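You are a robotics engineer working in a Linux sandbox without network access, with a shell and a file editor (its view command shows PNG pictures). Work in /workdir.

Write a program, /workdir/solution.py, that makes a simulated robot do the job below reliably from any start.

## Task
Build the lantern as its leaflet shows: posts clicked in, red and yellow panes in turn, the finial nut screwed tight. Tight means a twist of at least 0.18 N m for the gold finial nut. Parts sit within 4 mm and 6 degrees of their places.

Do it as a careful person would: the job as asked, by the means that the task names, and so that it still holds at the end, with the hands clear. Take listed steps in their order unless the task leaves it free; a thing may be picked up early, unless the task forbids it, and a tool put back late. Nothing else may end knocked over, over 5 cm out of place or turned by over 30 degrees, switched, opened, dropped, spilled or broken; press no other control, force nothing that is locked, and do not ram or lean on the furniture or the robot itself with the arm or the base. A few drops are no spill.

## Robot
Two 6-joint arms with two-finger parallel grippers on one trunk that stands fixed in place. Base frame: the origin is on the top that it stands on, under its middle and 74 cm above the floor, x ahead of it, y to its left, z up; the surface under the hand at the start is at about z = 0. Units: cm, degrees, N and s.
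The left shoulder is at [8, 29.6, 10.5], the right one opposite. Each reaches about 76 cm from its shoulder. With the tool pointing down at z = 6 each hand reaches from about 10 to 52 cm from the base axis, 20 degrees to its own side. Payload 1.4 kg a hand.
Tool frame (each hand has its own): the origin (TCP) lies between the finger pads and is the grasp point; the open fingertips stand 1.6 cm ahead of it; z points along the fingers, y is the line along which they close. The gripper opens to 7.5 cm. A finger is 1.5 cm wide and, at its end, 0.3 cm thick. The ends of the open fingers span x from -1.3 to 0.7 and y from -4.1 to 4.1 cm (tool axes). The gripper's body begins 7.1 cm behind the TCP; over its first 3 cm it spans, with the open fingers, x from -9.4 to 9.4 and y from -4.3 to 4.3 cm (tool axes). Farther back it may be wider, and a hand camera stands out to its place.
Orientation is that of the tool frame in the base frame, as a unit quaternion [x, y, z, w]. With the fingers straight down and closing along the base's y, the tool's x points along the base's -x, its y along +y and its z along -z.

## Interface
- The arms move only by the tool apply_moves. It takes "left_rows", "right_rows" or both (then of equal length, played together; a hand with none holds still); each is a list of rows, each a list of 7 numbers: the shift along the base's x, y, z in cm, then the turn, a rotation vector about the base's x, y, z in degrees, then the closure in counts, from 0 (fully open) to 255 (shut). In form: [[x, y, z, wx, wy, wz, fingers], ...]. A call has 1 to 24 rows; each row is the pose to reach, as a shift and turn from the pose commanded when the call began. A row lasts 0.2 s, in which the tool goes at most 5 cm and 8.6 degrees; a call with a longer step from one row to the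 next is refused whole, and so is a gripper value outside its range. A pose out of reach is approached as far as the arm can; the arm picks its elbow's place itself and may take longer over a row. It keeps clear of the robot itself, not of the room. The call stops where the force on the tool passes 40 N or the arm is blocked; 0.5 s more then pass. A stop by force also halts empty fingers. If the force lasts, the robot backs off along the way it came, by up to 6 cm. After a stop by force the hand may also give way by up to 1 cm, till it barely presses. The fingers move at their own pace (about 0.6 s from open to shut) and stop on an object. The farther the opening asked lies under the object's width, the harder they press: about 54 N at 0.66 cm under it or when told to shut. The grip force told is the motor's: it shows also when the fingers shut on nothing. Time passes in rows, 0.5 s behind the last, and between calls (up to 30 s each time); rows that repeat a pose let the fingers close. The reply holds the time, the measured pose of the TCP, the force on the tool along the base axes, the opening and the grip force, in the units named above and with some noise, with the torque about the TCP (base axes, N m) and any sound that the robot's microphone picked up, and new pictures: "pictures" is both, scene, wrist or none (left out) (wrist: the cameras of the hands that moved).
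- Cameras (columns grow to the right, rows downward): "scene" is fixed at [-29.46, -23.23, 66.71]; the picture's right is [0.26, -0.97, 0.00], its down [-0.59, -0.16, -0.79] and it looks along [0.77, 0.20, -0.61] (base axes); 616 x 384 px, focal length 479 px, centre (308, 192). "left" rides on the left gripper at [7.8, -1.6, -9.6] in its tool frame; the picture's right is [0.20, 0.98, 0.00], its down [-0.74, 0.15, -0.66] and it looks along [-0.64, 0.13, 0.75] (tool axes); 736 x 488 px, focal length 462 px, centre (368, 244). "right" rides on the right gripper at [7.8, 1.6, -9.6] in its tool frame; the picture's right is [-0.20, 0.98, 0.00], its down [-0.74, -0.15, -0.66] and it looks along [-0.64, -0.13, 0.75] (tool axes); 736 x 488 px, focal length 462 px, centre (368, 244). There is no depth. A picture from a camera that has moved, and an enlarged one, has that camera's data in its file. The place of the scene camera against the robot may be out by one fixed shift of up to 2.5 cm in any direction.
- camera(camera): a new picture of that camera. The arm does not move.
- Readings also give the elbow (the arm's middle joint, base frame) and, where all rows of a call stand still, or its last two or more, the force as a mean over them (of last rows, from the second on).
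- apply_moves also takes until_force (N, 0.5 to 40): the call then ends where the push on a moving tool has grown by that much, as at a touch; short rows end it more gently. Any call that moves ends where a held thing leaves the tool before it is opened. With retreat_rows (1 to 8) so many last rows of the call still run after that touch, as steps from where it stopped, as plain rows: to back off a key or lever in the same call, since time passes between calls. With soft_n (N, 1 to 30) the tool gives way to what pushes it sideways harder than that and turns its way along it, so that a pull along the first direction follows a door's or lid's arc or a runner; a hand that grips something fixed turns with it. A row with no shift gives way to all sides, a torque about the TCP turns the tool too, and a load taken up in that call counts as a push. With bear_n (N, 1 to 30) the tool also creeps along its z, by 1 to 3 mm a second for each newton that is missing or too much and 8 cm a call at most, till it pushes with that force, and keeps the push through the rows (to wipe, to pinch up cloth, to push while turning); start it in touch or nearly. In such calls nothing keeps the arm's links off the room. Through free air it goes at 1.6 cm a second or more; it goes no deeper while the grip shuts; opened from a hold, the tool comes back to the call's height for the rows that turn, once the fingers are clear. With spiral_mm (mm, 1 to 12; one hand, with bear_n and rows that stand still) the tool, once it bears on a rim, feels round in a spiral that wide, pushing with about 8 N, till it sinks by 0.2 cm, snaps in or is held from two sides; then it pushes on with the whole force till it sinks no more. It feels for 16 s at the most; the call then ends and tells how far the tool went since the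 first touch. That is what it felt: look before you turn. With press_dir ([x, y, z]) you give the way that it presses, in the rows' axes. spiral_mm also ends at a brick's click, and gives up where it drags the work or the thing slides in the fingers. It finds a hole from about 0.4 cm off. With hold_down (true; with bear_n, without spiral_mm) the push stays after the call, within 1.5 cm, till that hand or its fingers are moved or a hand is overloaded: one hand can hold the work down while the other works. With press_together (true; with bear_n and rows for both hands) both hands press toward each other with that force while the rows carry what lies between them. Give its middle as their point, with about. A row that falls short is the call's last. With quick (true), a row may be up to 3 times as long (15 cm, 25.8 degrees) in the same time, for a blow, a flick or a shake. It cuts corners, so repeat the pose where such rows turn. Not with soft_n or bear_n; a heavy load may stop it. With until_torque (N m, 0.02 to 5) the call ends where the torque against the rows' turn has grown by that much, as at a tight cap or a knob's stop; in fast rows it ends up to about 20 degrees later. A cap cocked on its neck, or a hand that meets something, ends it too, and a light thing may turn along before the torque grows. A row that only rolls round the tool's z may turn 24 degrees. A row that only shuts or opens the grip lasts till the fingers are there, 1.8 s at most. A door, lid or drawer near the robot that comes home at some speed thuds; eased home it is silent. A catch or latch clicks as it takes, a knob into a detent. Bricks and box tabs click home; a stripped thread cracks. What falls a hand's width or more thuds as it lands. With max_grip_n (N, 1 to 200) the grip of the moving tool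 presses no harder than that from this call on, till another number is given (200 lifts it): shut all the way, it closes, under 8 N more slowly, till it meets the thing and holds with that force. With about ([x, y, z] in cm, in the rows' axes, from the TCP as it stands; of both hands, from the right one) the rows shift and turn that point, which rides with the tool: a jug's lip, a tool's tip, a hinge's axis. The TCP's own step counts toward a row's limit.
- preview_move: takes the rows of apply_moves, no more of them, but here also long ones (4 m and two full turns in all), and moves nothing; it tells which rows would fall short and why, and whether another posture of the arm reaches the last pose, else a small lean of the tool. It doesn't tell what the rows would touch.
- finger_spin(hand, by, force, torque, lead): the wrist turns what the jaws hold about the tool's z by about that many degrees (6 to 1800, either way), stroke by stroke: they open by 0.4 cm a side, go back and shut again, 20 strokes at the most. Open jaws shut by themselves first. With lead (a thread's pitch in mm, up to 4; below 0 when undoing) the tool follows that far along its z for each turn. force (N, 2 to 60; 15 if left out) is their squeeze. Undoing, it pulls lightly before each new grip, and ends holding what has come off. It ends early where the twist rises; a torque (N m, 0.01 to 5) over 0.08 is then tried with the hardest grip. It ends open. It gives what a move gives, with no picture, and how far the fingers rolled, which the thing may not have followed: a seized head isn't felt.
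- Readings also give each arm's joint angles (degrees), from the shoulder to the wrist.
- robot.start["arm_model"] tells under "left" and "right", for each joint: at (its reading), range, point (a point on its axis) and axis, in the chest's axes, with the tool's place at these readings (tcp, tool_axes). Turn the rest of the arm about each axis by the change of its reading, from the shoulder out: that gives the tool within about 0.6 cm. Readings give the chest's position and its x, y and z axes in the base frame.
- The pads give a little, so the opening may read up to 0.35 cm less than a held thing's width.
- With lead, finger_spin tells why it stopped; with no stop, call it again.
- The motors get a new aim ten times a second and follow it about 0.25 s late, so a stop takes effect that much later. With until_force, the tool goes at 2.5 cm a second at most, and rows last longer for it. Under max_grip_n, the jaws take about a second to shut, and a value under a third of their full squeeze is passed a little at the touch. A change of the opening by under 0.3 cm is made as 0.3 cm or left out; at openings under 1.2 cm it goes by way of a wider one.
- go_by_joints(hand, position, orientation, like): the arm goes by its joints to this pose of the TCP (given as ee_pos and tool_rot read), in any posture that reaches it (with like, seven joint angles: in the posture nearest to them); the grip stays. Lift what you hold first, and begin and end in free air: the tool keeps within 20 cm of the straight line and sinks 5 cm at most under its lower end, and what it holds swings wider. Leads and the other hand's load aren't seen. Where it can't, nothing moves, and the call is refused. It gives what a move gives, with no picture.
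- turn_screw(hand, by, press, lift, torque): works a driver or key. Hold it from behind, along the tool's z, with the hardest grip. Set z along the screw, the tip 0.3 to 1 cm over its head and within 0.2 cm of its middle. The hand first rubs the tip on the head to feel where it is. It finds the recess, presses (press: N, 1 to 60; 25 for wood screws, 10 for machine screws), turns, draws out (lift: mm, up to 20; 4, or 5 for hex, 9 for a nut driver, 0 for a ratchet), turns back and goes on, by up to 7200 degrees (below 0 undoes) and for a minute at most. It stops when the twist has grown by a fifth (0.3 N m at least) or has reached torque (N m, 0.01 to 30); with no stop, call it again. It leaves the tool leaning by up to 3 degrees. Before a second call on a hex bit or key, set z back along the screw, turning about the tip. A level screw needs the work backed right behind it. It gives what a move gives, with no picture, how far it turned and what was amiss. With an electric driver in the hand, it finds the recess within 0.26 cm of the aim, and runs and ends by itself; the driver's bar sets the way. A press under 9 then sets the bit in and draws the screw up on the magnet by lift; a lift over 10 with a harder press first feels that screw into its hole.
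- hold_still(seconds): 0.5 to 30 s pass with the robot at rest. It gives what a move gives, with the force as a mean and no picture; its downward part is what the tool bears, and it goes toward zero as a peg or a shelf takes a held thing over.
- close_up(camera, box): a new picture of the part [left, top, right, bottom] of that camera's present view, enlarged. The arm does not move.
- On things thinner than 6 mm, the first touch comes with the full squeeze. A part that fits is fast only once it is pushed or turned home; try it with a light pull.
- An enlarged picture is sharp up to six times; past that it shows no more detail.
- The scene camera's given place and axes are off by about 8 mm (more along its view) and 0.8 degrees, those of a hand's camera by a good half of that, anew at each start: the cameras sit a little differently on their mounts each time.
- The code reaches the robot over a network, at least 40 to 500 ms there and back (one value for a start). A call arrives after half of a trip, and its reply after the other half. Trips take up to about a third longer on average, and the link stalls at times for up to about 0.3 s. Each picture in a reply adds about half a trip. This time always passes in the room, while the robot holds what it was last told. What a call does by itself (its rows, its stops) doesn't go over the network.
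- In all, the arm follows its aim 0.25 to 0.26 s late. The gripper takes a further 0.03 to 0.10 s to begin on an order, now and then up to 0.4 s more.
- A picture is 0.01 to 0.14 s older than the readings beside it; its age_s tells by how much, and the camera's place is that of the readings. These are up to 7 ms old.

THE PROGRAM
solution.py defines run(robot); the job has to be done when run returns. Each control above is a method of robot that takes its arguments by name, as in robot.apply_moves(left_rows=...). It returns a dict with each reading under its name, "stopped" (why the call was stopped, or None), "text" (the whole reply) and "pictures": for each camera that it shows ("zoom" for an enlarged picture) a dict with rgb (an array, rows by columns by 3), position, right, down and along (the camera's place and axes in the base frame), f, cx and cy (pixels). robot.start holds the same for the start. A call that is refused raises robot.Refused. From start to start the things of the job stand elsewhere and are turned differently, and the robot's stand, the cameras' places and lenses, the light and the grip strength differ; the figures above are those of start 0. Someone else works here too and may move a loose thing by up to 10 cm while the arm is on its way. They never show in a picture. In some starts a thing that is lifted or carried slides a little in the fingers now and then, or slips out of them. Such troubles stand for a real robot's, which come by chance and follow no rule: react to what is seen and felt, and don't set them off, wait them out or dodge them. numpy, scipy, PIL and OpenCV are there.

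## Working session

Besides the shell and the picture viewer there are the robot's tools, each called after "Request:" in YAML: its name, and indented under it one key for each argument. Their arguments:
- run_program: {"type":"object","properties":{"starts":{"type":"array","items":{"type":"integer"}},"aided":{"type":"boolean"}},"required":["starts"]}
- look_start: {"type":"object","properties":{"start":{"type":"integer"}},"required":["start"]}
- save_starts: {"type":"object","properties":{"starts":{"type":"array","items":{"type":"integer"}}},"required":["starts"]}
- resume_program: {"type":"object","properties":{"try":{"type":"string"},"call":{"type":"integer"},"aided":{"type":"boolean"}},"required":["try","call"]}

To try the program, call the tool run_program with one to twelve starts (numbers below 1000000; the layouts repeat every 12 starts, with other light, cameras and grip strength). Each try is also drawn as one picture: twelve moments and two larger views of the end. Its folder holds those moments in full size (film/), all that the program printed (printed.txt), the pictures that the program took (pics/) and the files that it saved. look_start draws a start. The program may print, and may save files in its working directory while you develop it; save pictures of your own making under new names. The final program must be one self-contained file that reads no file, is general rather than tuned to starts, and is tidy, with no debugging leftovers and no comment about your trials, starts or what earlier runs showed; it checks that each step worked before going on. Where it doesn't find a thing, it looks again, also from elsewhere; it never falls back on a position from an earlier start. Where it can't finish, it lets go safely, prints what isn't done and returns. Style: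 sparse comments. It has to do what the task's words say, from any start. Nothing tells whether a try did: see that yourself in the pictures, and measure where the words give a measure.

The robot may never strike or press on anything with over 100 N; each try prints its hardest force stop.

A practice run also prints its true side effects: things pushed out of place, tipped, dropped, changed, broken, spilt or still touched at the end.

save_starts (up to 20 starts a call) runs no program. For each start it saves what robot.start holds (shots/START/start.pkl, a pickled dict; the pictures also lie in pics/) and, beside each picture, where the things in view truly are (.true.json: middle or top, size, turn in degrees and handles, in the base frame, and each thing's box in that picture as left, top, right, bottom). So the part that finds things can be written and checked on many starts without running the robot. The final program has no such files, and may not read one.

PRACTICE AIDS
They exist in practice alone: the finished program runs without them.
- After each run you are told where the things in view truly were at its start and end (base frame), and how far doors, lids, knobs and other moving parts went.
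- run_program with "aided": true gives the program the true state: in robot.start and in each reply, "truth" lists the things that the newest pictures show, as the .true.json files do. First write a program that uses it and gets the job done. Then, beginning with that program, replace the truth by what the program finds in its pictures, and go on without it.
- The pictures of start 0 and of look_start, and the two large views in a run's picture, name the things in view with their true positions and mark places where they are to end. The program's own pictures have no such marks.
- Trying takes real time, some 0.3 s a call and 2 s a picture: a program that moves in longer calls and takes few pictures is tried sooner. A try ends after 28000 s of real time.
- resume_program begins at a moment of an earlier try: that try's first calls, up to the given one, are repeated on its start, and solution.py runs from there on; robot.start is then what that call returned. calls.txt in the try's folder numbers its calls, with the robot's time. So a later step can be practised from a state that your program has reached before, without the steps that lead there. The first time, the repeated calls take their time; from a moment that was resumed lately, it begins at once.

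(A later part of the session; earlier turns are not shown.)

```bash
cd /workdir && cat w/exp_base.py w/dev.py w/t1.py w/dumpl.py w/mont.py w/tab.py && python3 w/tab.py
```

```text
import pickle
LOG=[]
class H:
    def __init__(s,robot,n):
        s.r=robot;s.n=n;s.last=robot.start;s.cmd=s.meas();s.g=0;s.root=np.array([6,30 if n=='left' else -30,10.5])
    def meas(s):
        return pose(s.last[s.n+'_ee_pos'],Rotation.from_quat(s.last[s.n+'_tool_rot']).as_matrix())
    def rows(s,Ts,**kw):
        rows=[[*map(float,T[:3,3]-s.cmd[:3,3]),*map(float,deg(logm(T[:3,:3]@s.cmd[:3,:3].T))),s.g] for T in Ts]
        r=s.r.apply_moves(**{s.n+'_rows':rows},**kw);s.last=r;s.cmd=Ts[-1].copy();log(r,s)
        if r['stopped'] or 'out of reach' in r['text']:
            print('SHORT',r['stopped'],[l for l in r['text'].split('\n') if 'reach' in l]);s.cmd=s.meas()
        return r
    def show(s,tag=''):
        r=s.last;print(tag,s.n,'pos',r[s.n+'_ee_pos'],'err',s.err(),'F',r[s.n+'_contact_force'],'w',r[s.n+'_width'],r[s.n+'_finger_force'],[l for l in r['text'].split('\n') if not l.startswith(('left_','right_','chest','time')) and 'allow a turn' not in l])
    def goj(s,T,**kw):
        q0,_=inverse(s.root,s.cmd);q1,m=inverse(s.root,T)
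        if m<1: print('UNREACH',np.round(deg(q1)),m);return None
        n=1
        while True:
            Ts=forward(s.root,q0+(q1-q0)*np.arange(n+1)[:,None]/n)[0]
            d=np.array([apart(a,b) for a,b in zip(Ts,Ts[1:])]).max(0)
            if d[0]<3.5 and d[1]<7:break
            n+=1
        for i in range(1,len(Ts),24): r=s.rows(Ts[i:i+24],**kw)
        return r
    def go(s,T,step=1.5,**kw):
        d,a=apart(s.cmd,T);n=int(max(1,np.ceil(d/step),np.ceil(a/6)));Ts=line(s.cmd,T,n)
        if inverse(s.root,Ts)[1].min()<0: print('LINE UNREACH',inverse(s.root,Ts)[1].min())
        for i in range(0,n,24): r=s.rows(Ts[i:i+24],**kw)
        return r
    def by(s,d,**kw): return s.go(shifted(s.cmd,d),**kw)
    def grip(s,w,**kw):
        s.g=int(round(255*(1-w/7.5)));return s.rows([s.cmd]*3,**kw)
    def err(s):
        M=s.meas();return np.round(np.r_[(M[:3,3]-s.cmd[:3,3])*10,deg(logm(M[:3,:3]@s.cmd[:3,:3].T))],1)
def tool(p,head=0,lean=0,side=0,roll=0):
    return pose(p,rz(head)@ry(-lean)@rx(side)@rz(roll)@DOWN)
def log(r,h=None,tag=''):
    d={k:v for k,v in r.items() if k!='pictures'}
    d['pictures']={c:dict(p) for c,p in r.get('pictures',{}).items()}
    d['tag']=tag
    if h is not None: d['cmd']=h.cmd.copy();d['hand']=h.n;d['meas']=h.meas();d['w']=h.last[h.n+'_width']
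    LOG.append(d)
def dump(): pickle.dump(LOG,open('log.pkl','wb'))
def pic(h,tag,box=None,cam=None):
    r=h.r.camera(camera=cam or h.n) if box is None else h.r.close_up(camera=cam or h.n,box=box)
    log(r,h,tag);return list(r['pictures'].values())[0]
def zoom(h,tag,sc,p,half,cam=None):
    d=p-sc['position'];z=d@sc['along'];u=sc['cx']+sc['f']*d@sc['right']/z;v=sc['cy']+sc['f']*d@sc['down']/z;s=half*sc['f']/z
    Hh,W=sc['rgb'].shape[:2]
    b=[max(0,int(u-s*1.5)),max(0,int(v-s)),min(W,int(u+s*1.5)),min(Hh,int(v+s))]
    if b[2]-b[0]<20 or b[3]-b[1]<20: print('zoom out of view',tag);return
    pic(h,tag,b,cam)
import pickle,json,glob
from PIL import Image
def loadpng(png):
    p=json.load(open(png[:-3]+'json'));p={k:np.array(v) if isinstance(v,list) else v for k,v in p.items()};p['rgb']=np.array(Image.open(png).convert('RGB'));return p
def campose(p):
    return pose(p['position'],Rotation.from_matrix(np.array([p['right'],p['down'],p['along']]).T).as_matrix())
def draw(fit,view,S=1,gamma=.8):
    im=(255*(np.clip(view.rgb,0,255)/255)**gamma).astype(np.uint8);im=cv2.resize(im,None,fx=S,fy=S,interpolation=cv2.INTER_CUBIC)
    for o,goal,value,reach,noise in fit.jobs:
        if o.view is not view: continue
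        uv=view.project(o.points())[0];miss=goal-(uv*o.normal).sum(1)[:,None]
        hit=((np.abs(miss)<2.5*noise[:,None])&(value>.25)).any(1)
        for u,h in zip(uv,hit):
            cv2.circle(im,tuple(np.round(((u+.5)*S-.5)*8).astype(int)),8,(0,255,0) if h else (0,0,255),-1,cv2.LINE_AA,3)
    return im
def grid(ims,cols,fn,sc=1):
    h=max(i.shape[0] for i in ims);w=max(i.shape[1] for i in ims);rows=-(-len(ims)//cols)
    m=np.zeros((rows*h,cols*w,3),np.uint8)
    for k,i in enumerate(ims): m[k//cols*h:k//cols*h+i.shape[0],k%cols*w:k%cols*w+i.shape[1]]=i
    if sc!=1: m=cv2.resize(m,None,fx=sc,fy=sc,interpolation=cv2.INTER_AREA)
    Image.fromarray(m).save(fn)
def truth_nodes(things):
    out=[]
    for t in things:
        n=t['name'];c=np.array(t['centre']);R=rz(t['yaw'])
        k={'lantern base':'base','lantern roof':'roof','lantern post':'post','red lantern pane':'red','yellow lantern pane':'yellow','ring light':'ring','gold finial nut':'nut'}.get(n)
        if k and k!='nut': out.append(Node(k,pose([c[0],c[1],t['foot_top_z'][0]],R)))
    return out
exec(open('src/a_kin.py').read()+open('src/b_shapes.py').read()+open('src/c_vision.py').read()+open('w/dev.py').read())
import time
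# finger mount fits on start pictures
def handset(name,M,w):
    hand=Node('palm',np.eye(4));cam=Node('cam',M,hand)
    fs=[Node('finger',pose([0,s*w/2,0],np.diag([1.,s,1])),hand) for s in(1,-1)]
    hand.T=pose([0,0,100],DOWN)
    return hand,cam,fs
if __name__=='__main__':
  ims=[]
  for s in range(6):
    d=pickle.load(open(f'shots/{s}/start.pkl','rb'))
    for c in HANDS:
        p=d['pictures'][c];Tt=pose(d[c+'_ee_pos'],Rotation.from_quat(d[c+'_tool_rot']).as_matrix())
        M=inv(Tt)@campose(p);hand,cam,fs=handset(c,M,d[c+'_width'])
        v=View(p,cam);t=time.time()
        f=Fit([(v,fs)],{cam:(M.copy(),spread(.4,.5))},[hand]+fs).rough(1.2).refine((.6,.4,.2,.1))
        print(s,c,np.round(M[:3,3],2),np.round(twist_of(inv(M)@cam.T)*[10,10,10,57,57,57],1),f.support(),round(time.time()-t,2))
        ims.append(draw(f,v))
  grid(ims[:6],3,'w/a.png',.85)
import pickle,sys,os,glob
from PIL import Image
d=sys.argv[1]
L=pickle.load(open(d+'/log.pkl','rb'))
os.makedirs(d+'/t',exist_ok=True)
for i,e in enumerate(L):
    for c,p in e['pictures'].items():
        if 'rgb' in p: Image.fromarray(p['rgb']).save(f"{d}/t/{e['tag'] or i}.png");print(e['tag'] or i,end=' ')
import sys
from PIL import Image, ImageDraw
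out=sys.argv[1]; cols=int(sys.argv[2]); sc=float(sys.argv[3]); fs=sys.argv[4:]
ims=[Image.open(f).convert('RGB') for f in fs]
w=int(max(i.width for i in ims)*sc); h=int(max(i.height for i in ims)*sc)
rows=(len(ims)+cols-1)//cols
m=Image.new('RGB',(w*cols,h*rows))
for k,i in enumerate(ims):
    j=i.resize((int(i.width*sc),int(i.height*sc)),Image.LANCZOS)
    ImageDraw.Draw(j).text((3,3),fs[k].split('/')[-1],fill=(0,255,255))
    m.paste(j,((k%cols)*w,(k//cols)*h))
m.save(out)
import json,pickle,sys
import numpy as np
for s in range(12):
    th={}
    for c in ['scene','left','right']:
        for t in json.load(open(f'shots/{s}/pics/000_{c}.true.json'))['things']:
            th[(t['name'],tuple(t['centre']))]=t
    d=pickle.load(open(f'shots/{s}/start.pkl','rb'))
    p=d['pictures']['scene']
    print('==',s,'cam',p['position'],p['f'],p['rgb'].shape,'L',d['left_ee_pos'],'R',d['right_ee_pos'], [ (d['pictures'][c]['f'],d['pictures'][c]['rgb'].shape) for c in ('left','right')])
    print('   bases',d['arm_model']['left']['point'][0],d['arm_model']['right']['point'][0],d['chest position'])
    for k,t in sorted(th.items()):
        print('  ',t['name'],t['centre'],t['size'],t['yaw'],t['tilt'],t['foot_top_z'],{k:v for k,v in t.items() if k not in ('name','centre','size','yaw','tilt','foot_top_z','box')} or '')
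== 0 cam [-29.46 -23.23  66.71] 479.4 (384, 616, 3) L [38.86, 21.89, 13.37] R [39.84, -29.76, 13.1] [(461.9, (488, 736, 3)), (461.9, (488, 736, 3))]
   bases [6.0, 30.0, -4.09] [6.0, -30.0, -4.09] [-0.0, 0.01, 10.5]
   gold finial nut [33.0, 5.2, 1.3] [2.8, 2.8, 3.7] -111.0 101 [-0.4, 3.0] 
   lantern base [36.1, -14.3, 7.2] [18.7, 16.3, 14.3] 63.0 0 [0.0, 14.3] 
   lantern post [10.2, 1.5, 5.3] [1.4, 1.4, 9.0] 1.0 0 [0.8, 9.8] 
   lantern post [10.3, -5.5, 5.3] [1.4, 1.4, 9.0] 1.0 0 [0.8, 9.8] 
   lantern post [10.4, -12.5, 5.3] [1.4, 1.4, 9.0] 1.0 0 [0.8, 9.8] 
   lantern post [17.2, 1.6, 5.3] [1.4, 1.4, 9.0] 1.0 0 [0.8, 9.8] 
   lantern post [17.3, -5.4, 5.3] [1.4, 1.4, 9.0] 1.0 0 [0.8, 9.8] 
   lantern post [17.4, -12.4, 5.3] [1.4, 1.4, 9.0] 1.0 0 [0.8, 9.8] 
   lantern roof [35.4, 17.9, 1.9] [18.8, 16.3, 3.7] 0.0 0 [0.0, 3.7] 
   red lantern pane [53.6, 11.7, 5.1] [5.1, 0.4, 9.1] 3.0 0 [0.5, 9.6] 
   red lantern pane [54.3, -3.2, 5.1] [5.1, 0.4, 9.1] 3.0 0 [0.5, 9.6] 
   red lantern pane [62.5, 4.7, 5.1] [5.1, 0.4, 9.1] 3.0 0 [0.5, 9.6] 
   ring light [19.6, 14.4, 2.2] [4.1, 4.1, 4.4] -33.0 0 [0.0, 4.4] 
   yellow lantern pane [53.9, 4.2, 5.1] [5.1, 0.4, 9.1] 3.0 0 [0.5, 9.6] 
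   yellow lantern pane [62.2, 12.2, 5.1] [5.1, 0.4, 9.1] 3.0 0 [0.5, 9.6] 
   yellow lantern pane [62.9, -2.8, 5.1] [5.1, 0.4, 9.1] 3.0 0 [0.5, 9.6] 
== 1 cam [-25.41  39.89  67.61] 527.5 (384, 616, 3) L [40.0, 29.74, 11.7] R [39.76, -29.78, 13.12] [(461.9, (488, 736, 3)), (461.9, (488, 736, 3))]
   bases [6.0, 30.0, -4.09] [6.0, -30.0, -4.09] [0.01, -0.01, 10.49]
   gold finial nut [14.4, 3.2, 1.3] [2.8, 2.8, 3.7] 147.0 101 [-0.4, 3.0] 
   lantern base [19.8, -12.8, 7.2] [18.7, 16.3, 14.3] 66.0 0 [0.0, 14.3] 
   lantern post [18.2, 20.0, 5.3] [1.4, 1.4, 9.0] -82.0 0 [0.8, 9.8] 
   lantern post [19.2, 13.1, 5.3] [1.4, 1.4, 9.0] -82.0 0 [0.8, 9.8] 
   lantern post [25.1, 21.0, 5.3] [1.4, 1.4, 9.0] -82.0 0 [0.8, 9.8] 
   lantern post [26.1, 14.0, 5.3] [1.4, 1.4, 9.0] -82.0 0 [0.8, 9.8] 
   lantern post [32.1, 21.9, 5.3] [1.4, 1.4, 9.0] -82.0 0 [0.8, 9.8] 
   lantern post [33.0, 15.0, 5.3] [1.4, 1.4, 9.0] -82.0 0 [0.8, 9.8] 
   lantern roof [47.3, -14.6, 1.9] [18.8, 16.3, 3.7] -97.0 0 [0.0, 3.7] 
   red lantern pane [28.9, -31.3, 5.1] [5.1, 0.4, 9.1] -103.0 0 [0.5, 9.6] 
   red lantern pane [34.2, -41.4, 5.1] [5.1, 0.4, 9.1] -103.0 0 [0.5, 9.6] 
   red lantern pane [43.5, -34.7, 5.1] [5.1, 0.4, 9.1] -103.0 0 [0.5, 9.6] 
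   ring light [44.8, 6.5, 2.2] [4.1, 4.1, 4.4] -24.0 0 [0.0, 4.4] 
   yellow lantern pane [26.9, -39.6, 5.1] [5.1, 0.4, 9.1] -103.0 0 [0.5, 9.6] 
   yellow lantern pane [36.2, -33.0, 5.1] [5.1, 0.4, 9.1] -103.0 0 [0.5, 9.6] 
   yellow lantern pane [41.5, -43.1, 5.1] [5.1, 0.4, 9.1] -103.0 0 [0.5, 9.6] 
== 2 cam [-39.51  83.16 129.82] 527.5 (384, 616, 3) L [39.9, 29.74, 13.21] R [39.89, -29.7, 13.08] [(461.9, (488, 736, 3)), (461.9, (488, 736, 3))]
   bases [6.0, 30.0, -4.09] [6.0, -30.0, -4.09] [-0.0, -0.01, 10.49]
   gold finial nut [4.4, 12.1, 1.3] [2.8, 2.8, 3.7] -74.0 101 [-0.4, 3.0] 
   lantern base [20.2, -7.9, 7.2] [18.7, 16.3, 14.3] -54.0 0 [0.0, 14.3] 
   lantern post [29.5, 26.8, 5.3] [1.4, 1.4, 9.0] -100.0 0 [0.8, 9.8] 
   lantern post [36.4, 25.6, 5.3] [1.4, 1.4, 9.0] -100.0 0 [0.8, 9.8] 
   lantern post [42.1, 17.5, 5.3] [1.4, 1.4, 9.0] -100.0 0 [0.8, 9.8] 
   lantern post [43.3, 24.4, 5.3] [1.4, 1.4, 9.0] -100.0 0 [0.8, 9.8] 
   lantern roof [42.7, -7.0, 1.9] [18.8, 16.3, 3.7] -86.0 0 [0.0, 3.7] 
   pane holder [32.8, -32.1, 1.0] [16.0, 19.0, 2.0] -97.0 0 [0.0, 2.0] 
   red lantern pane [25.9, -26.9, 5.1] [5.1, 0.4, 9.1] -97.0 0 [0.5, 9.6] 
   red lantern pane [32.3, -36.4, 5.1] [5.1, 0.4, 9.1] -97.0 0 [0.5, 9.6] 
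   red lantern pane [40.8, -28.7, 5.1] [5.1, 0.4, 9.1] -97.0 0 [0.5, 9.6] 
   ring light [19.0, 13.1, 2.2] [4.1, 4.1, 4.4] 45.0 0 [0.0, 4.4] 
   short gold divider [36.0, 34.9, 1.8] [12.8, 0.3, 2.6] 0.0 0 [0.5, 3.1] 
   yellow lantern pane [24.8, -35.5, 5.1] [5.1, 0.4, 9.1] -97.0 0 [0.5, 9.6] 
   yellow lantern pane [33.3, -27.8, 5.1] [5.1, 0.4, 9.1] -97.0 0 [0.5, 9.6] 
   yellow lantern pane [39.7, -37.3, 5.1] [5.1, 0.4, 9.1] -97.0 0 [0.5, 9.6] 
== 3 cam [-25.56  99.74 126.65] 527.5 (384, 616, 3) L [39.84, 29.73, 13.5] R [39.73, -29.76, 13.16] [(461.9, (488, 736, 3)), (461.9, (488, 736, 3))]
   bases [6.0, 30.0, -4.09] [6.0, -30.0, -4.09] [-0.01, -0.01, 10.48]
   gold finial nut [49.2, 13.9, 1.3] [2.8, 2.8, 3.7] 10.0 101 [-0.4, 3.0] 
   lantern base [27.0, -8.0, 7.2] [18.7, 16.3, 14.3] -124.0 0 [0.0, 14.3] 
   lantern post [23.5, 23.6, 5.3] [1.4, 1.4, 9.0] -85.0 0 [0.8, 9.8] 
   lantern post [30.5, 24.2, 5.3] [1.4, 1.4, 9.0] -85.0 0 [0.8, 9.8] 
   lantern post [31.1, 17.2, 5.3] [1.4, 1.4, 9.0] -85.0 0 [0.8, 9.8] 
   lantern post [37.5, 24.8, 5.3] [1.4, 1.4, 9.0] -85.0 0 [0.8, 9.8] 
   lantern post [38.0, 17.8, 5.3] [1.4, 1.4, 9.0] -85.0 0 [0.8, 9.8] 
   lantern roof [53.0, -11.0, 1.9] [18.8, 16.3, 3.7] -90.0 0 [0.0, 3.7] 
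   pane holder [41.6, -31.0, 1.0] [16.0, 19.0, 2.0] -93.0 0 [0.0, 2.0] 
   red lantern pane [34.3, -26.3, 5.1] [5.1, 0.4, 9.1] -93.0 0 [0.5, 9.6] 
   red lantern pane [41.4, -35.3, 5.1] [5.1, 0.4, 9.1] -93.0 0 [0.5, 9.6] 
   red lantern pane [49.2, -27.0, 5.1] [5.1, 0.4, 9.1] -93.0 0 [0.5, 9.6] 
   ring light [51.3, 6.1, 2.2] [4.1, 4.1, 4.4] 27.0 0 [0.0, 4.4] 
   yellow lantern pane [33.9, -34.9, 5.1] [5.1, 0.4, 9.1] -93.0 0 [0.5, 9.6] 
   yellow lantern pane [41.8, -26.7, 5.1] [5.1, 0.4, 9.1] -93.0 0 [0.5, 9.6] 
   yellow lantern pane [48.8, -35.6, 5.1] [5.1, 0.4, 9.1] -93.0 0 [0.5, 9.6] 
== 4 cam [-12.58  36.98  73.75] 493.0 (384, 616, 3) L [39.85, 29.71, 13.24] R [39.91, -29.77, 13.11] [(461.9, (488, 736, 3)), (461.9, (488, 736, 3))]
   bases [6.0, 30.0, -4.09] [6.0, -30.0, -4.09] [-0.0, -0.01, 10.5]
   gold finial nut [44.3, 2.8, 1.3] [2.8, 2.8, 3.7] 176.0 101 [-0.4, 3.0] 
   lantern base [23.4, -10.6, 7.2] [18.7, 16.3, 14.3] 94.0 0 [0.0, 14.3] 
   lantern post [26.3, 13.6, 5.3] [1.4, 1.4, 9.0] -91.0 0 [0.8, 9.8] 
   lantern post [26.4, 20.6, 5.3] [1.4, 1.4, 9.0] -91.0 0 [0.8, 9.8] 
   lantern post [33.3, 13.4, 5.3] [1.4, 1.4, 9.0] -91.0 0 [0.8, 9.8] 
   lantern post [33.4, 20.4, 5.3] [1.4, 1.4, 9.0] -91.0 0 [0.8, 9.8] 
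   lantern post [40.3, 13.3, 5.3] [1.4, 1.4, 9.0] -91.0 0 [0.8, 9.8] 
   lantern post [40.4, 20.3, 5.3] [1.4, 1.4, 9.0] -91.0 0 [0.8, 9.8] 
   lantern roof [47.8, -15.4, 1.9] [18.8, 16.3, 3.7] -100.0 0 [0.0, 3.7] 
   red lantern pane [29.9, -33.0, 5.1] [5.1, 0.4, 9.1] -89.0 0 [0.5, 9.6] 
   red lantern pane [37.5, -41.5, 5.1] [5.1, 0.4, 9.1] -89.0 0 [0.5, 9.6] 
   red lantern pane [44.9, -32.8, 5.1] [5.1, 0.4, 9.1] -89.0 0 [0.5, 9.6] 
   ring light [49.8, 14.5, 2.2] [4.1, 4.1, 4.4] -154.0 0 [0.0, 4.4] 
   yellow lantern pane [30.0, -41.6, 5.1] [5.1, 0.4, 9.1] -89.0 0 [0.5, 9.6] 
   yellow lantern pane [37.4, -32.9, 5.1] [5.1, 0.4, 9.1] -89.0 0 [0.5, 9.6] 
   yellow lantern pane [45.0, -41.4, 5.1] [5.1, 0.4, 9.1] -89.0 0 [0.5, 9.6] 
== 5 cam [-100.25  182.36  152.67] 527.5 (384, 616, 3) L [39.97, 29.73, 11.1] R [39.96, -29.73, 13.06] [(461.9, (488, 736, 3)), (461.9, (488, 736, 3))]
   bases [6.0, 30.0, -4.09] [6.0, -30.0, -4.09] [0.0, 0.02, 10.51]
   divider holder [38.5, 32.7, 0.7] [11.2, 30.0, 1.3] -90.0 0 [0.0, 1.3] 
   lantern base [27.8, -14.5, 7.2] [18.7, 16.3, 14.3] -59.0 0 [0.0, 14.3] 
   lantern post [31.9, 20.8, 5.3] [1.4, 1.4, 9.0] -94.0 0 [0.8, 9.8] 
   lantern post [38.3, 13.4, 5.3] [1.4, 1.4, 9.0] -94.0 0 [0.8, 9.8] 
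   lantern post [38.8, 20.3, 5.3] [1.4, 1.4, 9.0] -94.0 0 [0.8, 9.8] 
   lantern post [45.8, 19.8, 5.3] [1.4, 1.4, 9.0] -94.0 0 [0.8, 9.8] 
   lantern roof [50.3, -14.6, 1.9] [18.8, 16.3, 3.7] -95.0 0 [0.0, 3.7] 
   long gold divider [38.5, 36.9, 1.8] [25.4, 0.3, 2.6] 0.0 0 [0.5, 3.1] 
   red lantern pane [29.5, -32.2, 5.1] [5.1, 0.4, 9.1] -96.0 0 [0.5, 9.6] 
   red lantern pane [36.1, -41.5, 5.1] [5.1, 0.4, 9.1] -96.0 0 [0.5, 9.6] 
   red lantern pane [44.4, -33.7, 5.1] [5.1, 0.4, 9.1] -96.0 0 [0.5, 9.6] 
   short gold divider [46.0, 29.9, 1.8] [12.8, 0.3, 2.6] 0.0 0 [0.5, 3.1] 
   short gold divider [46.0, 33.4, 1.8] [12.8, 0.3, 2.6] 0.0 0 [0.5, 3.1] 
   yellow lantern pane [28.6, -40.7, 5.1] [5.1, 0.4, 9.1] -96.0 0 [0.5, 9.6] 
   yellow lantern pane [37.0, -32.9, 5.1] [5.1, 0.4, 9.1] -96.0 0 [0.5, 9.6] 
   yellow lantern pane [43.6, -42.3, 5.1] [5.1, 0.4, 9.1] -96.0 0 [0.5, 9.6] 
== 6 cam [-0.23 39.1  86.7 ] 411.4 (384, 616, 3) L [39.91, 29.74, 11.45] R [39.8, -29.77, 13.11] [(461.9, (488, 736, 3)), (461.9, (488, 736, 3))]
   bases [6.0, 30.0, -4.09] [6.0, -30.0, -4.09] [-0.01, 0.01, 10.51]
   gold finial nut [54.1, 9.7, 1.3] [2.8, 2.8, 3.7] -113.0 101 [-0.4, 3.0] 
   lantern base [23.6, -12.6, 7.2] [18.7, 16.3, 14.3] 23.0 0 [0.0, 14.3] 
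   lantern post [15.9, 14.4, 5.3] [1.4, 1.4, 9.0] -99.0 0 [0.8, 9.8] 
   lantern post [17.0, 21.3, 5.3] [1.4, 1.4, 9.0] -99.0 0 [0.8, 9.8] 
   lantern post [22.9, 13.3, 5.3] [1.4, 1.4, 9.0] -99.0 0 [0.8, 9.8] 
   lantern post [23.9, 20.3, 5.3] [1.4, 1.4, 9.0] -99.0 0 [0.8, 9.8] 
   lantern post [29.8, 12.3, 5.3] [1.4, 1.4, 9.0] -99.0 0 [0.8, 9.8] 
   lantern roof [46.9, -13.1, 1.9] [18.8, 16.3, 3.7] -94.0 0 [0.0, 3.7] 
   red lantern pane [25.8, -32.8, 5.1] [5.1, 0.4, 9.1] -89.0 0 [0.5, 9.6] 
   red lantern pane [33.5, -41.2, 5.1] [5.1, 0.4, 9.1] -89.0 0 [0.5, 9.6] 
   red lantern pane [40.8, -32.4, 5.1] [5.1, 0.4, 9.1] -89.0 0 [0.5, 9.6] 
   ring light [51.6, -31.9, 2.2] [4.1, 4.1, 4.4] -72.0 0 [0.0, 4.4] 
   short gold divider [41.0, 29.9, 1.8] [12.8, 0.3, 2.6] 0.0 0 [0.5, 3.1] 
   yellow lantern pane [26.0, -41.4, 5.1] [5.1, 0.4, 9.1] -89.0 0 [0.5, 9.6] 
   yellow lantern pane [33.3, -32.6, 5.1] [5.1, 0.4, 9.1] -89.0 0 [0.5, 9.6] 
   yellow lantern pane [41.0, -41.0, 5.1] [5.1, 0.4, 9.1] -89.0 0 [0.5, 9.6] 
== 7 cam [13.58  6.09 98.13] 357.1 (384, 616, 3) L [39.99, 29.75, 11.96] R [39.91, -29.78, 13.11] [(461.9, (488, 736, 3)), (461.9, (488, 736, 3))]
   bases [6.0, 30.0, -4.09] [6.0, -30.0, -4.09] [0.01, -0.02, 10.49]
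   gold finial nut [54.6, 17.9, 1.3] [2.8, 2.8, 3.7] -147.0 101 [-0.4, 3.0] 
   lantern base [32.0, -11.0, 7.2] [18.7, 16.3, 14.3] -90.0 0 [0.0, 14.3] 
   lantern post [27.0, 15.5, 5.3] [1.4, 1.4, 9.0] -108.0 0 [0.8, 9.8] 
   lantern post [29.2, 22.1, 5.3] [1.4, 1.4, 9.0] -108.0 0 [0.8, 9.8] 
   lantern post [33.6, 13.3, 5.3] [1.4, 1.4, 9.0] -108.0 0 [0.8, 9.8] 
   lantern post [35.8, 19.9, 5.3] [1.4, 1.4, 9.0] -108.0 0 [0.8, 9.8] 
   lantern post [40.2, 11.1, 5.3] [1.4, 1.4, 9.0] -108.0 0 [0.8, 9.8] 
   lantern post [42.5, 17.7, 5.3] [1.4, 1.4, 9.0] -108.0 0 [0.8, 9.8] 
   lantern roof [50.7, -10.6, 1.9] [18.8, 16.3, 3.7] -90.0 0 [0.0, 3.7] 
   red lantern pane [36.1, -26.1, 5.1] [5.1, 0.4, 9.1] -102.0 0 [0.5, 9.6] 
   red lantern pane [41.7, -36.1, 5.1] [5.1, 0.4, 9.1] -102.0 0 [0.5, 9.6] 
   red lantern pane [50.8, -29.3, 5.1] [5.1, 0.4, 9.1] -102.0 0 [0.5, 9.6] 
   ring light [16.7, -4.5, 2.2] [4.1, 4.1, 4.4] 152.0 0 [0.0, 4.4] 
   yellow lantern pane [34.3, -34.5, 5.1] [5.1, 0.4, 9.1] -102.0 0 [0.5, 9.6] 
   yellow lantern pane [43.5, -27.7, 5.1] [5.1, 0.4, 9.1] -102.0 0 [0.5, 9.6] 
   yellow lantern pane [49.0, -37.7, 5.1] [5.1, 0.4, 9.1] -102.0 0 [0.5, 9.6] 
== 8 cam [-28.21 104.97 117.92] 527.5 (384, 616, 3) L [39.7, 29.77, 13.28] R [39.87, -29.75, 13.11] [(461.9, (488, 736, 3)), (461.9, (488, 736, 3))]
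   bases [6.0, 30.0, -4.09] [6.0, -30.0, -4.09] [-0.01, 0.01, 10.49]
   gold finial nut [49.0, 12.4, 1.3] [2.8, 2.8, 3.7] -16.0 101 [-0.4, 3.0] 
   lantern base [16.1, -10.5, 7.2] [18.7, 16.3, 14.3] 90.0 0 [0.0, 14.3] 
   lantern post [26.1, 22.0, 5.3] [1.4, 1.4, 9.0] -78.0 0 [0.8, 9.8] 
   lantern post [27.6, 15.1, 5.3] [1.4, 1.4, 9.0] -78.0 0 [0.8, 9.8] 
   lantern post [33.0, 23.4, 5.3] [1.4, 1.4, 9.0] -78.0 0 [0.8, 9.8] 
   lantern post [34.4, 16.6, 5.3] [1.4, 1.4, 9.0] -78.0 0 [0.8, 9.8] 
   lantern post [39.8, 24.9, 5.3] [1.4, 1.4, 9.0] -78.0 0 [0.8, 9.8] 
   lantern post [41.3, 18.1, 5.3] [1.4, 1.4, 9.0] -78.0 0 [0.8, 9.8] 
   lantern roof [40.5, -5.7, 1.9] [18.8, 16.3, 3.7] 174.0 0 [0.0, 3.7] 
   red lantern pane [21.6, -29.4, 5.1] [5.1, 0.4, 9.1] -82.0 0 [0.5, 9.6] 
   red lantern pane [30.2, -36.9, 5.1] [5.1, 0.4, 9.1] -82.0 0 [0.5, 9.6] 
   red lantern pane [36.5, -27.3, 5.1] [5.1, 0.4, 9.1] -82.0 0 [0.5, 9.6] 
   ring light [9.9, 3.2, 2.2] [4.1, 4.1, 4.4] -1.0 0 [0.0, 4.4] 
   yellow lantern pane [22.8, -37.9, 5.1] [5.1, 0.4, 9.1] -82.0 0 [0.5, 9.6] 
   yellow lantern pane [29.0, -28.4, 5.1] [5.1, 0.4, 9.1] -82.0 0 [0.5, 9.6] 
   yellow lantern pane [37.6, -35.9, 5.1] [5.1, 0.4, 9.1] -82.0 0 [0.5, 9.6] 
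== 9 cam [-35.08 101.76 114.76] 527.5 (384, 616, 3) L [39.93, 29.79, 13.34] R [39.77, -29.75, 13.18] [(461.9, (488, 736, 3)), (461.9, (488, 736, 3))]
   bases [6.0, 30.0, -4.09] [6.0, -30.0, -4.09] [0.0, 0.02, 10.51]
   gold finial nut [51.4, 4.1, 1.3] [2.8, 2.8, 3.7] -100.0 101 [-0.4, 3.0] 
   lantern base [20.9, -9.4, 7.2] [18.7, 16.3, 14.3] -140.0 0 [0.0, 14.3] 
   lantern post [26.5, 18.5, 5.3] [1.4, 1.4, 9.0] -104.0 0 [0.8, 9.8] 
   lantern post [28.2, 25.3, 5.3] [1.4, 1.4, 9.0] -104.0 0 [0.8, 9.8] 
   lantern post [33.3, 16.8, 5.3] [1.4, 1.4, 9.0] -104.0 0 [0.8, 9.8] 
   lantern post [35.0, 23.6, 5.3] [1.4, 1.4, 9.0] -104.0 0 [0.8, 9.8] 
   lantern post [40.1, 15.2, 5.3] [1.4, 1.4, 9.0] -104.0 0 [0.8, 9.8] 
   lantern post [41.8, 22.0, 5.3] [1.4, 1.4, 9.0] -104.0 0 [0.8, 9.8] 
   lantern roof [46.7, -11.1, 1.9] [18.8, 16.3, 3.7] -95.0 0 [0.0, 3.7] 
   red lantern pane [23.7, -27.6, 5.1] [5.1, 0.4, 9.1] -95.0 0 [0.5, 9.6] 
   red lantern pane [30.5, -36.8, 5.1] [5.1, 0.4, 9.1] -95.0 0 [0.5, 9.6] 
   red lantern pane [38.6, -28.8, 5.1] [5.1, 0.4, 9.1] -95.0 0 [0.5, 9.6] 
   ring light [14.3, 9.7, 2.2] [4.1, 4.1, 4.4] -109.0 0 [0.0, 4.4] 
   yellow lantern pane [23.0, -36.2, 5.1] [5.1, 0.4, 9.1] -95.0 0 [0.5, 9.6] 
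   yellow lantern pane [31.2, -28.2, 5.1] [5.1, 0.4, 9.1] -95.0 0 [0.5, 9.6] 
   yellow lantern pane [37.9, -37.4, 5.1] [5.1, 0.4, 9.1] -95.0 0 [0.5, 9.6] 
== 10 cam [ 16.12  10.98 101.55] 326.1 (384, 616, 3) L [39.89, 29.72, 12.34] R [39.68, -29.79, 13.18] [(461.9, (488, 736, 3)), (461.9, (488, 736, 3))]
   bases [6.0, 30.0, -4.09] [6.0, -30.0, -4.09] [0.01, 0.01, 10.49]
   gold finial nut [36.0, -7.7, 1.3] [2.8, 2.8, 3.7] 101.0 101 [-0.4, 3.0] 
   lantern base [22.9, -9.8, 7.2] [18.7, 16.3, 14.3] 79.0 0 [0.0, 14.3] 
   lantern post [20.6, 17.6, 5.3] [1.4, 1.4, 9.0] -115.0 0 [0.8, 9.8] 
   lantern post [23.6, 24.0, 5.3] [1.4, 1.4, 9.0] -115.0 0 [0.8, 9.8] 
   lantern post [27.0, 14.7, 5.3] [1.4, 1.4, 9.0] -115.0 0 [0.8, 9.8] 
   lantern post [29.9, 21.0, 5.3] [1.4, 1.4, 9.0] -115.0 0 [0.8, 9.8] 
   lantern post [33.4, 11.7, 5.3] [1.4, 1.4, 9.0] -115.0 0 [0.8, 9.8] 
   lantern post [36.3, 18.1, 5.3] [1.4, 1.4, 9.0] -115.0 0 [0.8, 9.8] 
   lantern roof [51.4, -9.0, 1.9] [18.8, 16.3, 3.7] -85.0 0 [0.0, 3.7] 
   red lantern pane [36.2, -27.3, 5.1] [5.1, 0.4, 9.1] -96.0 0 [0.5, 9.6] 
   red lantern pane [42.8, -36.7, 5.1] [5.1, 0.4, 9.1] -96.0 0 [0.5, 9.6] 
   red lantern pane [51.1, -28.9, 5.1] [5.1, 0.4, 9.1] -96.0 0 [0.5, 9.6] 
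   ring light [57.2, 16.0, 2.2] [4.1, 4.1, 4.4] 59.0 0 [0.0, 4.4] 
   yellow lantern pane [35.3, -35.9, 5.1] [5.1, 0.4, 9.1] -96.0 0 [0.5, 9.6] 
   yellow lantern pane [43.7, -28.1, 5.1] [5.1, 0.4, 9.1] -96.0 0 [0.5, 9.6] 
   yellow lantern pane [50.2, -37.4, 5.1] [5.1, 0.4, 9.1] -96.0 0 [0.5, 9.6] 
== 11 cam [-26.78 -42.8   58.82] 527.5 (384, 616, 3) L [38.95, 21.87, 13.16] R [39.91, -29.74, 13.09] [(461.9, (488, 736, 3)), (461.9, (488, 736, 3))]
   bases [6.0, 30.0, -4.09] [6.0, -30.0, -4.09] [0.01, 0.01, 10.5]
   gold finial nut [16.2, -10.0, 1.3] [2.8, 2.8, 3.7] 152.0 101 [-0.4, 3.0] 
   lantern base [36.0, -7.0, 7.2] [18.7, 16.3, 14.3] -14.0 0 [0.0, 14.3] 
   lantern post [12.0, 14.5, 5.3] [1.4, 1.4, 9.0] 4.0 0 [0.8, 9.8] 
   lantern post [12.5, 7.5, 5.3] [1.4, 1.4, 9.0] 4.0 0 [0.8, 9.8] 
   lantern post [13.0, 0.5, 5.3] [1.4, 1.4, 9.0] 4.0 0 [0.8, 9.8] 
   lantern post [19.0, 14.9, 5.3] [1.4, 1.4, 9.0] 4.0 0 [0.8, 9.8] 
   lantern post [19.5, 7.9, 5.3] [1.4, 1.4, 9.0] 4.0 0 [0.8, 9.8] 
   lantern post [20.0, 0.9, 5.3] [1.4, 1.4, 9.0] 4.0 0 [0.8, 9.8] 
   lantern roof [34.2, 16.7, 1.9] [18.8, 16.3, 3.7] -1.0 0 [0.0, 3.7] 
   red lantern pane [52.5, -5.3, 5.1] [5.1, 0.4, 9.1] -3.0 0 [0.5, 9.6] 
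   red lantern pane [53.4, 9.7, 5.1] [5.1, 0.4, 9.1] -3.0 0 [0.5, 9.6] 
   red lantern pane [61.5, 1.7, 5.1] [5.1, 0.4, 9.1] -3.0 0 [0.5, 9.6] 
   ring light [3.1, 14.7, 2.2] [4.1, 4.1, 4.4] 36.0 0 [0.0, 4.4] 
   yellow lantern pane [52.9, 2.2, 5.1] [5.1, 0.4, 9.1] -3.0 0 [0.5, 9.6] 
   yellow lantern pane [61.1, -5.8, 5.1] [5.1, 0.4, 9.1] -3.0 0 [0.5, 9.6] 
   yellow lantern pane [61.9, 9.2, 5.1] [5.1, 0.4, 9.1] -3.0 0 [0.5, 9.6] 
```

```bash
cd /workdir && ls runs/005_start4/t runs/008_start4/t runs/007_start2/t && python3 w/mont.py w/a.png 3 0.85 runs/005_start4/t/{sr1,sr2,sl1,b0,b1,b2}.png
```

```text
runs/005_start4/t:
b0.png
b1.png
b1z.png
b2.png
b2z.png
b3.png
hand1.png
hand2.png
hand3.png
nut.png
nutz.png
panes.png
posts.png
ring.png
ringz.png
roof.png
scene.png
shut.png
sl1.png
sr1.png
sr2.png
sr3.png

runs/007_start2/t:
g0.png
g100.png
g150.png
g200.png
g230.png
g255.png
g50.png
x+.png
x+f.png
x+s.png
x-.png
x-f.png
x-s.png
y+.png
y+f.png

runs/008_start4/t:
ins0.png
ins1.png
ins2.png
ins3.png
ins4.png
ins5.png
post0.png
post1.png
post2.png
post3.png
post4.png
post5.png
roof0.png
roof1.png
roof2.png
roof3.png
roof4.png
roof5.png
```

View /workdir/w/a.png

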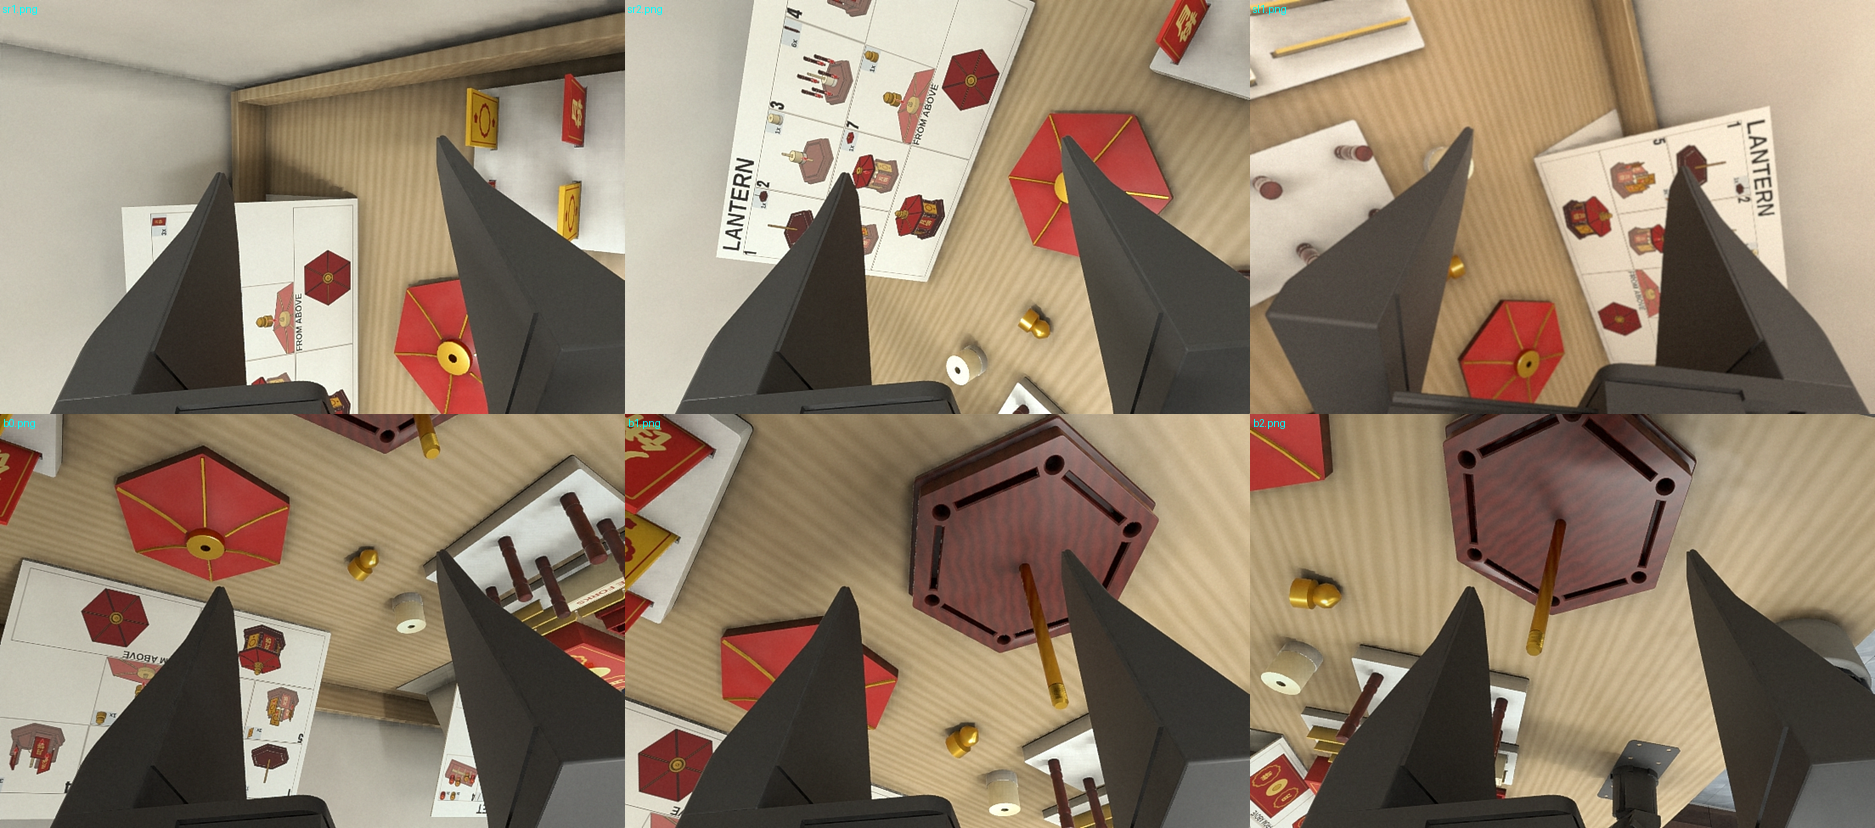

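```bash
cd /workdir && python3 w/mont.py w/a.png 3 0.85 runs/008_start4/t/{post1,post3,post4,post5,ins0,ins1,ins2,ins3,ins5}.png; cat runs/008_start4/printed.txt | cut -c1-400; cat solution.py | tail -50
```

```text
[-0.25915919 24.84870521 72.46648087 82.4533919  -0.34226927 -0.48903323] [ 0.2058966  24.84479614 72.7492753  82.06065149  0.22690807  0.55035395] [[ 1.11022302e-16  1.73472348e-18  5.72458747e-17  0.00000000e+00]
 [ 2.60208521e-18  0.00000000e+00  0.00000000e+00  0.00000000e+00]
 [-5.81132364e-17  1.73472348e-18  1.11022302e-16  7.10542736e-15]
 [ 0.00000000e+00  0.00000000e+00  0.00000000e+00  0.00000000e+00]]
post left pos [40.34, 13.22, 8.72] err [ 0.4 -0.8  1.2  0.3  0.1  0.2] F [-0.3, 0.4, 2.3] w 1.29 52.7 []
lift left pos [40.43, 13.36, 11.44] err [ 1.3  0.6 -1.6  0.5  0.2  0.4] F [-0.6, -1.0, -2.0] w 1.29 53.0 []
hover left pos [22.74, -3.15, 11.07] err [-1.5  2.2  0.7  0.2  0.4 -0.1] F [-1.3, 4.1, -2.0] w 1.29 53.1 []
touch left pos [22.75, -3.32, 9.67] err [-1.4  0.5  1.7  0.1  0.4 -0.1] F [0.5, 0.7, 1.0] w 1.29 52.7 []
SHORT stopped in row 3 (left hand): it sank and bears again, or is held from two sides; the commanded pose is now the measured one []
spiral left pos [22.63, -3.76, 8.13] err [0. 0. 0. 0. 0. 0.] F [1.6, -2.6, 5.0] w 1.27 53.2 ['the left tool went since the first touch: [-0.05, -0.44, -0.87]', 'stopped in row 3 (left hand): it sank and bears again, or is held from two sides; the commanded pose is now the measured one']
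after left pos [22.63, -3.76, 8.14] err [ 0.   0.   0.1 -0.   0.   0.1] F [0.9, -2.1, 5.5] w 1.27 53.1 []
open left pos [22.68, -3.75, 8.18] err [ 0.5  0.1  0.5 -0.1 -0.1  0.3] F [-0.1, 0.3, -0.5] w 3.47 0.1 []
roof right pos [47.87, -15.29, 4.25] err [ 0.7  1.1 -0.5 -0.  -0.1 -0. ] F [-1.6, -0.6, 1.2] w 6.0 0.0 []
roof right pos [47.96, -15.26, 4.21] err [ 1.6  1.4 -0.9  0.  -0.1 -0.2] F [-0.7, 0.5, 0.6] w 3.45 52.9 []
lift right pos [47.95, -15.27, 6.95] err [ 1.5  1.3 -3.5  0.1  0.  -0.1] F [-1.2, 0.3, -3.1] w 3.45 52.8 []
tilt right pos [38.04, -8.01, 31.15] err [ 0.4 -0.1 -8.5 -0.4  1.9 -0.5] F [2.0, 1.2, 0.9] w 3.45 52.8 []
def tool(p,head=0,lean=0,side=0,roll=0):
    return pose(p,rz(head)@ry(-lean)@rx(side)@rz(roll)@DOWN)
def log(r,h=None,tag=''):
    d={k:v for k,v in r.items() if k!='pictures'}
    d['pictures']={c:dict(p) for c,p in r.get('pictures',{}).items()}
    d['tag']=tag
    if h is not None: d['cmd']=h.cmd.copy();d['hand']=h.n;d['meas']=h.meas();d['w']=h.last[h.n+'_width']
    LOG.append(d)
def dump(): pickle.dump(LOG,open('log.pkl','wb'))
def pic(h,tag,box=None,cam=None):
    r=h.r.camera(camera=cam or h.n) if box is None else h.r.close_up(camera=cam or h.n,box=box)
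    log(r,h,tag);return list(r['pictures'].values())[0]
def zoom(h,tag,sc,p,half,cam=None):
    d=p-sc['position'];z=d@sc['along'];u=sc['cx']+sc['f']*d@sc['right']/z;v=sc['cy']+sc['f']*d@sc['down']/z;s=half*sc['f']/z
    Hh,W=sc['rgb'].shape[:2]
    b=[max(0,int(u-s*1.5)),max(0,int(v-s)),min(W,int(u+s*1.5)),min(Hh,int(v+s))]
    if b[2]-b[0]<20 or b[3]-b[1]<20: print('zoom out of view',tag);return
    pic(h,tag,b,cam)
def run(robot):
    L=H(robot,'left');R=H(robot,'right')
    sc=robot.start['pictures']['scene']
    print(deg(inverse(L.root,L.cmd)[0]),deg(inverse(R.root,R.cmd)[0]),forward(R.root,inverse(R.root,R.cmd)[0])[0]-R.cmd)
    try:
        R.goj(tool([36,-30,22],lean=25));L.goj(tool([36,28,22],lean=25))
        # post
        G=tool([40.3,13.3,8.6],-26,20)
        L.goj(shifted(G,[-1,0.5,8]));L.grip(3.5);L.go(G);pic(L,'post0');L.grip(0);L.show('post');pic(L,'post1')
        L.by([0,0,3],step=.5);L.show('lift');L.by([0,0,9]);
        L.goj(tool([38,0,16],-43,20));pic(L,'post2')
        R.goj(tool([30,-20,14],60,40));p=pic(R,'post3');zoom(R,'post4',p,np.array([38,0,12.5]),6);zoom(R,'post5',p,np.array([38,0,9]),2.5)
        R.goj(tool([36,-30,22],lean=25))
        # insertion on the truth
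        hole=np.array([23.4+7.25*np.cos(rad(94)),-10.6+7.25*np.sin(rad(94)),2.4])
        L.goj(tool(hole+[0,3,7.8+3],-63,20));L.go(tool(hole+[0,0,7.8+.8],-63,20));L.show('hover');pic(L,'ins0')
        R.goj(tool([18,-20,18],70,12));p=pic(R,'ins1');zoom(R,'ins2',p,hole+[0,0,1],3)
        L.by([0,0,-1.5],step=.3,until_force=4);L.show('touch');zoom(R,'ins3',p,hole+[0,0,1],3)
        L.rows([L.cmd]*3,bear_n=25,spiral_mm=5,press_dir=[0,0,-1]);L.show('spiral');zoom(R,'ins4',p,hole+[0,0,1],3)
        L.rows([L.cmd]*1);L.show('after');
        L.grip(3.5);L.show('open');L.by([-1,2,6]);pic(R,'ins5')
        R.goj(tool([36,-30,22],lean=25))
        L.goj(tool([30,14,22],-35,25))
        # roof
        G=tool([47.8,-15.4,4.3],19,12)
        R.goj(shifted(G,[-3,-1,6]));R.grip(6);R.go(G);pic(R,'roof0');R.show('roof');R.grip(0);R.show('roof');pic(R,'roof1')
        R.by([0,0,3]);R.show('lift');R.goj(tool([40,-16,24],22,30));pic(R,'roof2')
        R.goj(tool([38,-8,32],60,85));R.show('tilt')
        L.goj(tool([40,16,30],-75,55));p=pic(L,'roof3');zoom(L,'roof4',p,np.array([38,-8,32.]),11)
        zoom(R,'roof5',sc,np.array([38,-8,32.]),11,'scene')
        L.goj(tool([30,18,24],-35,25))
    finally: dump()
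```

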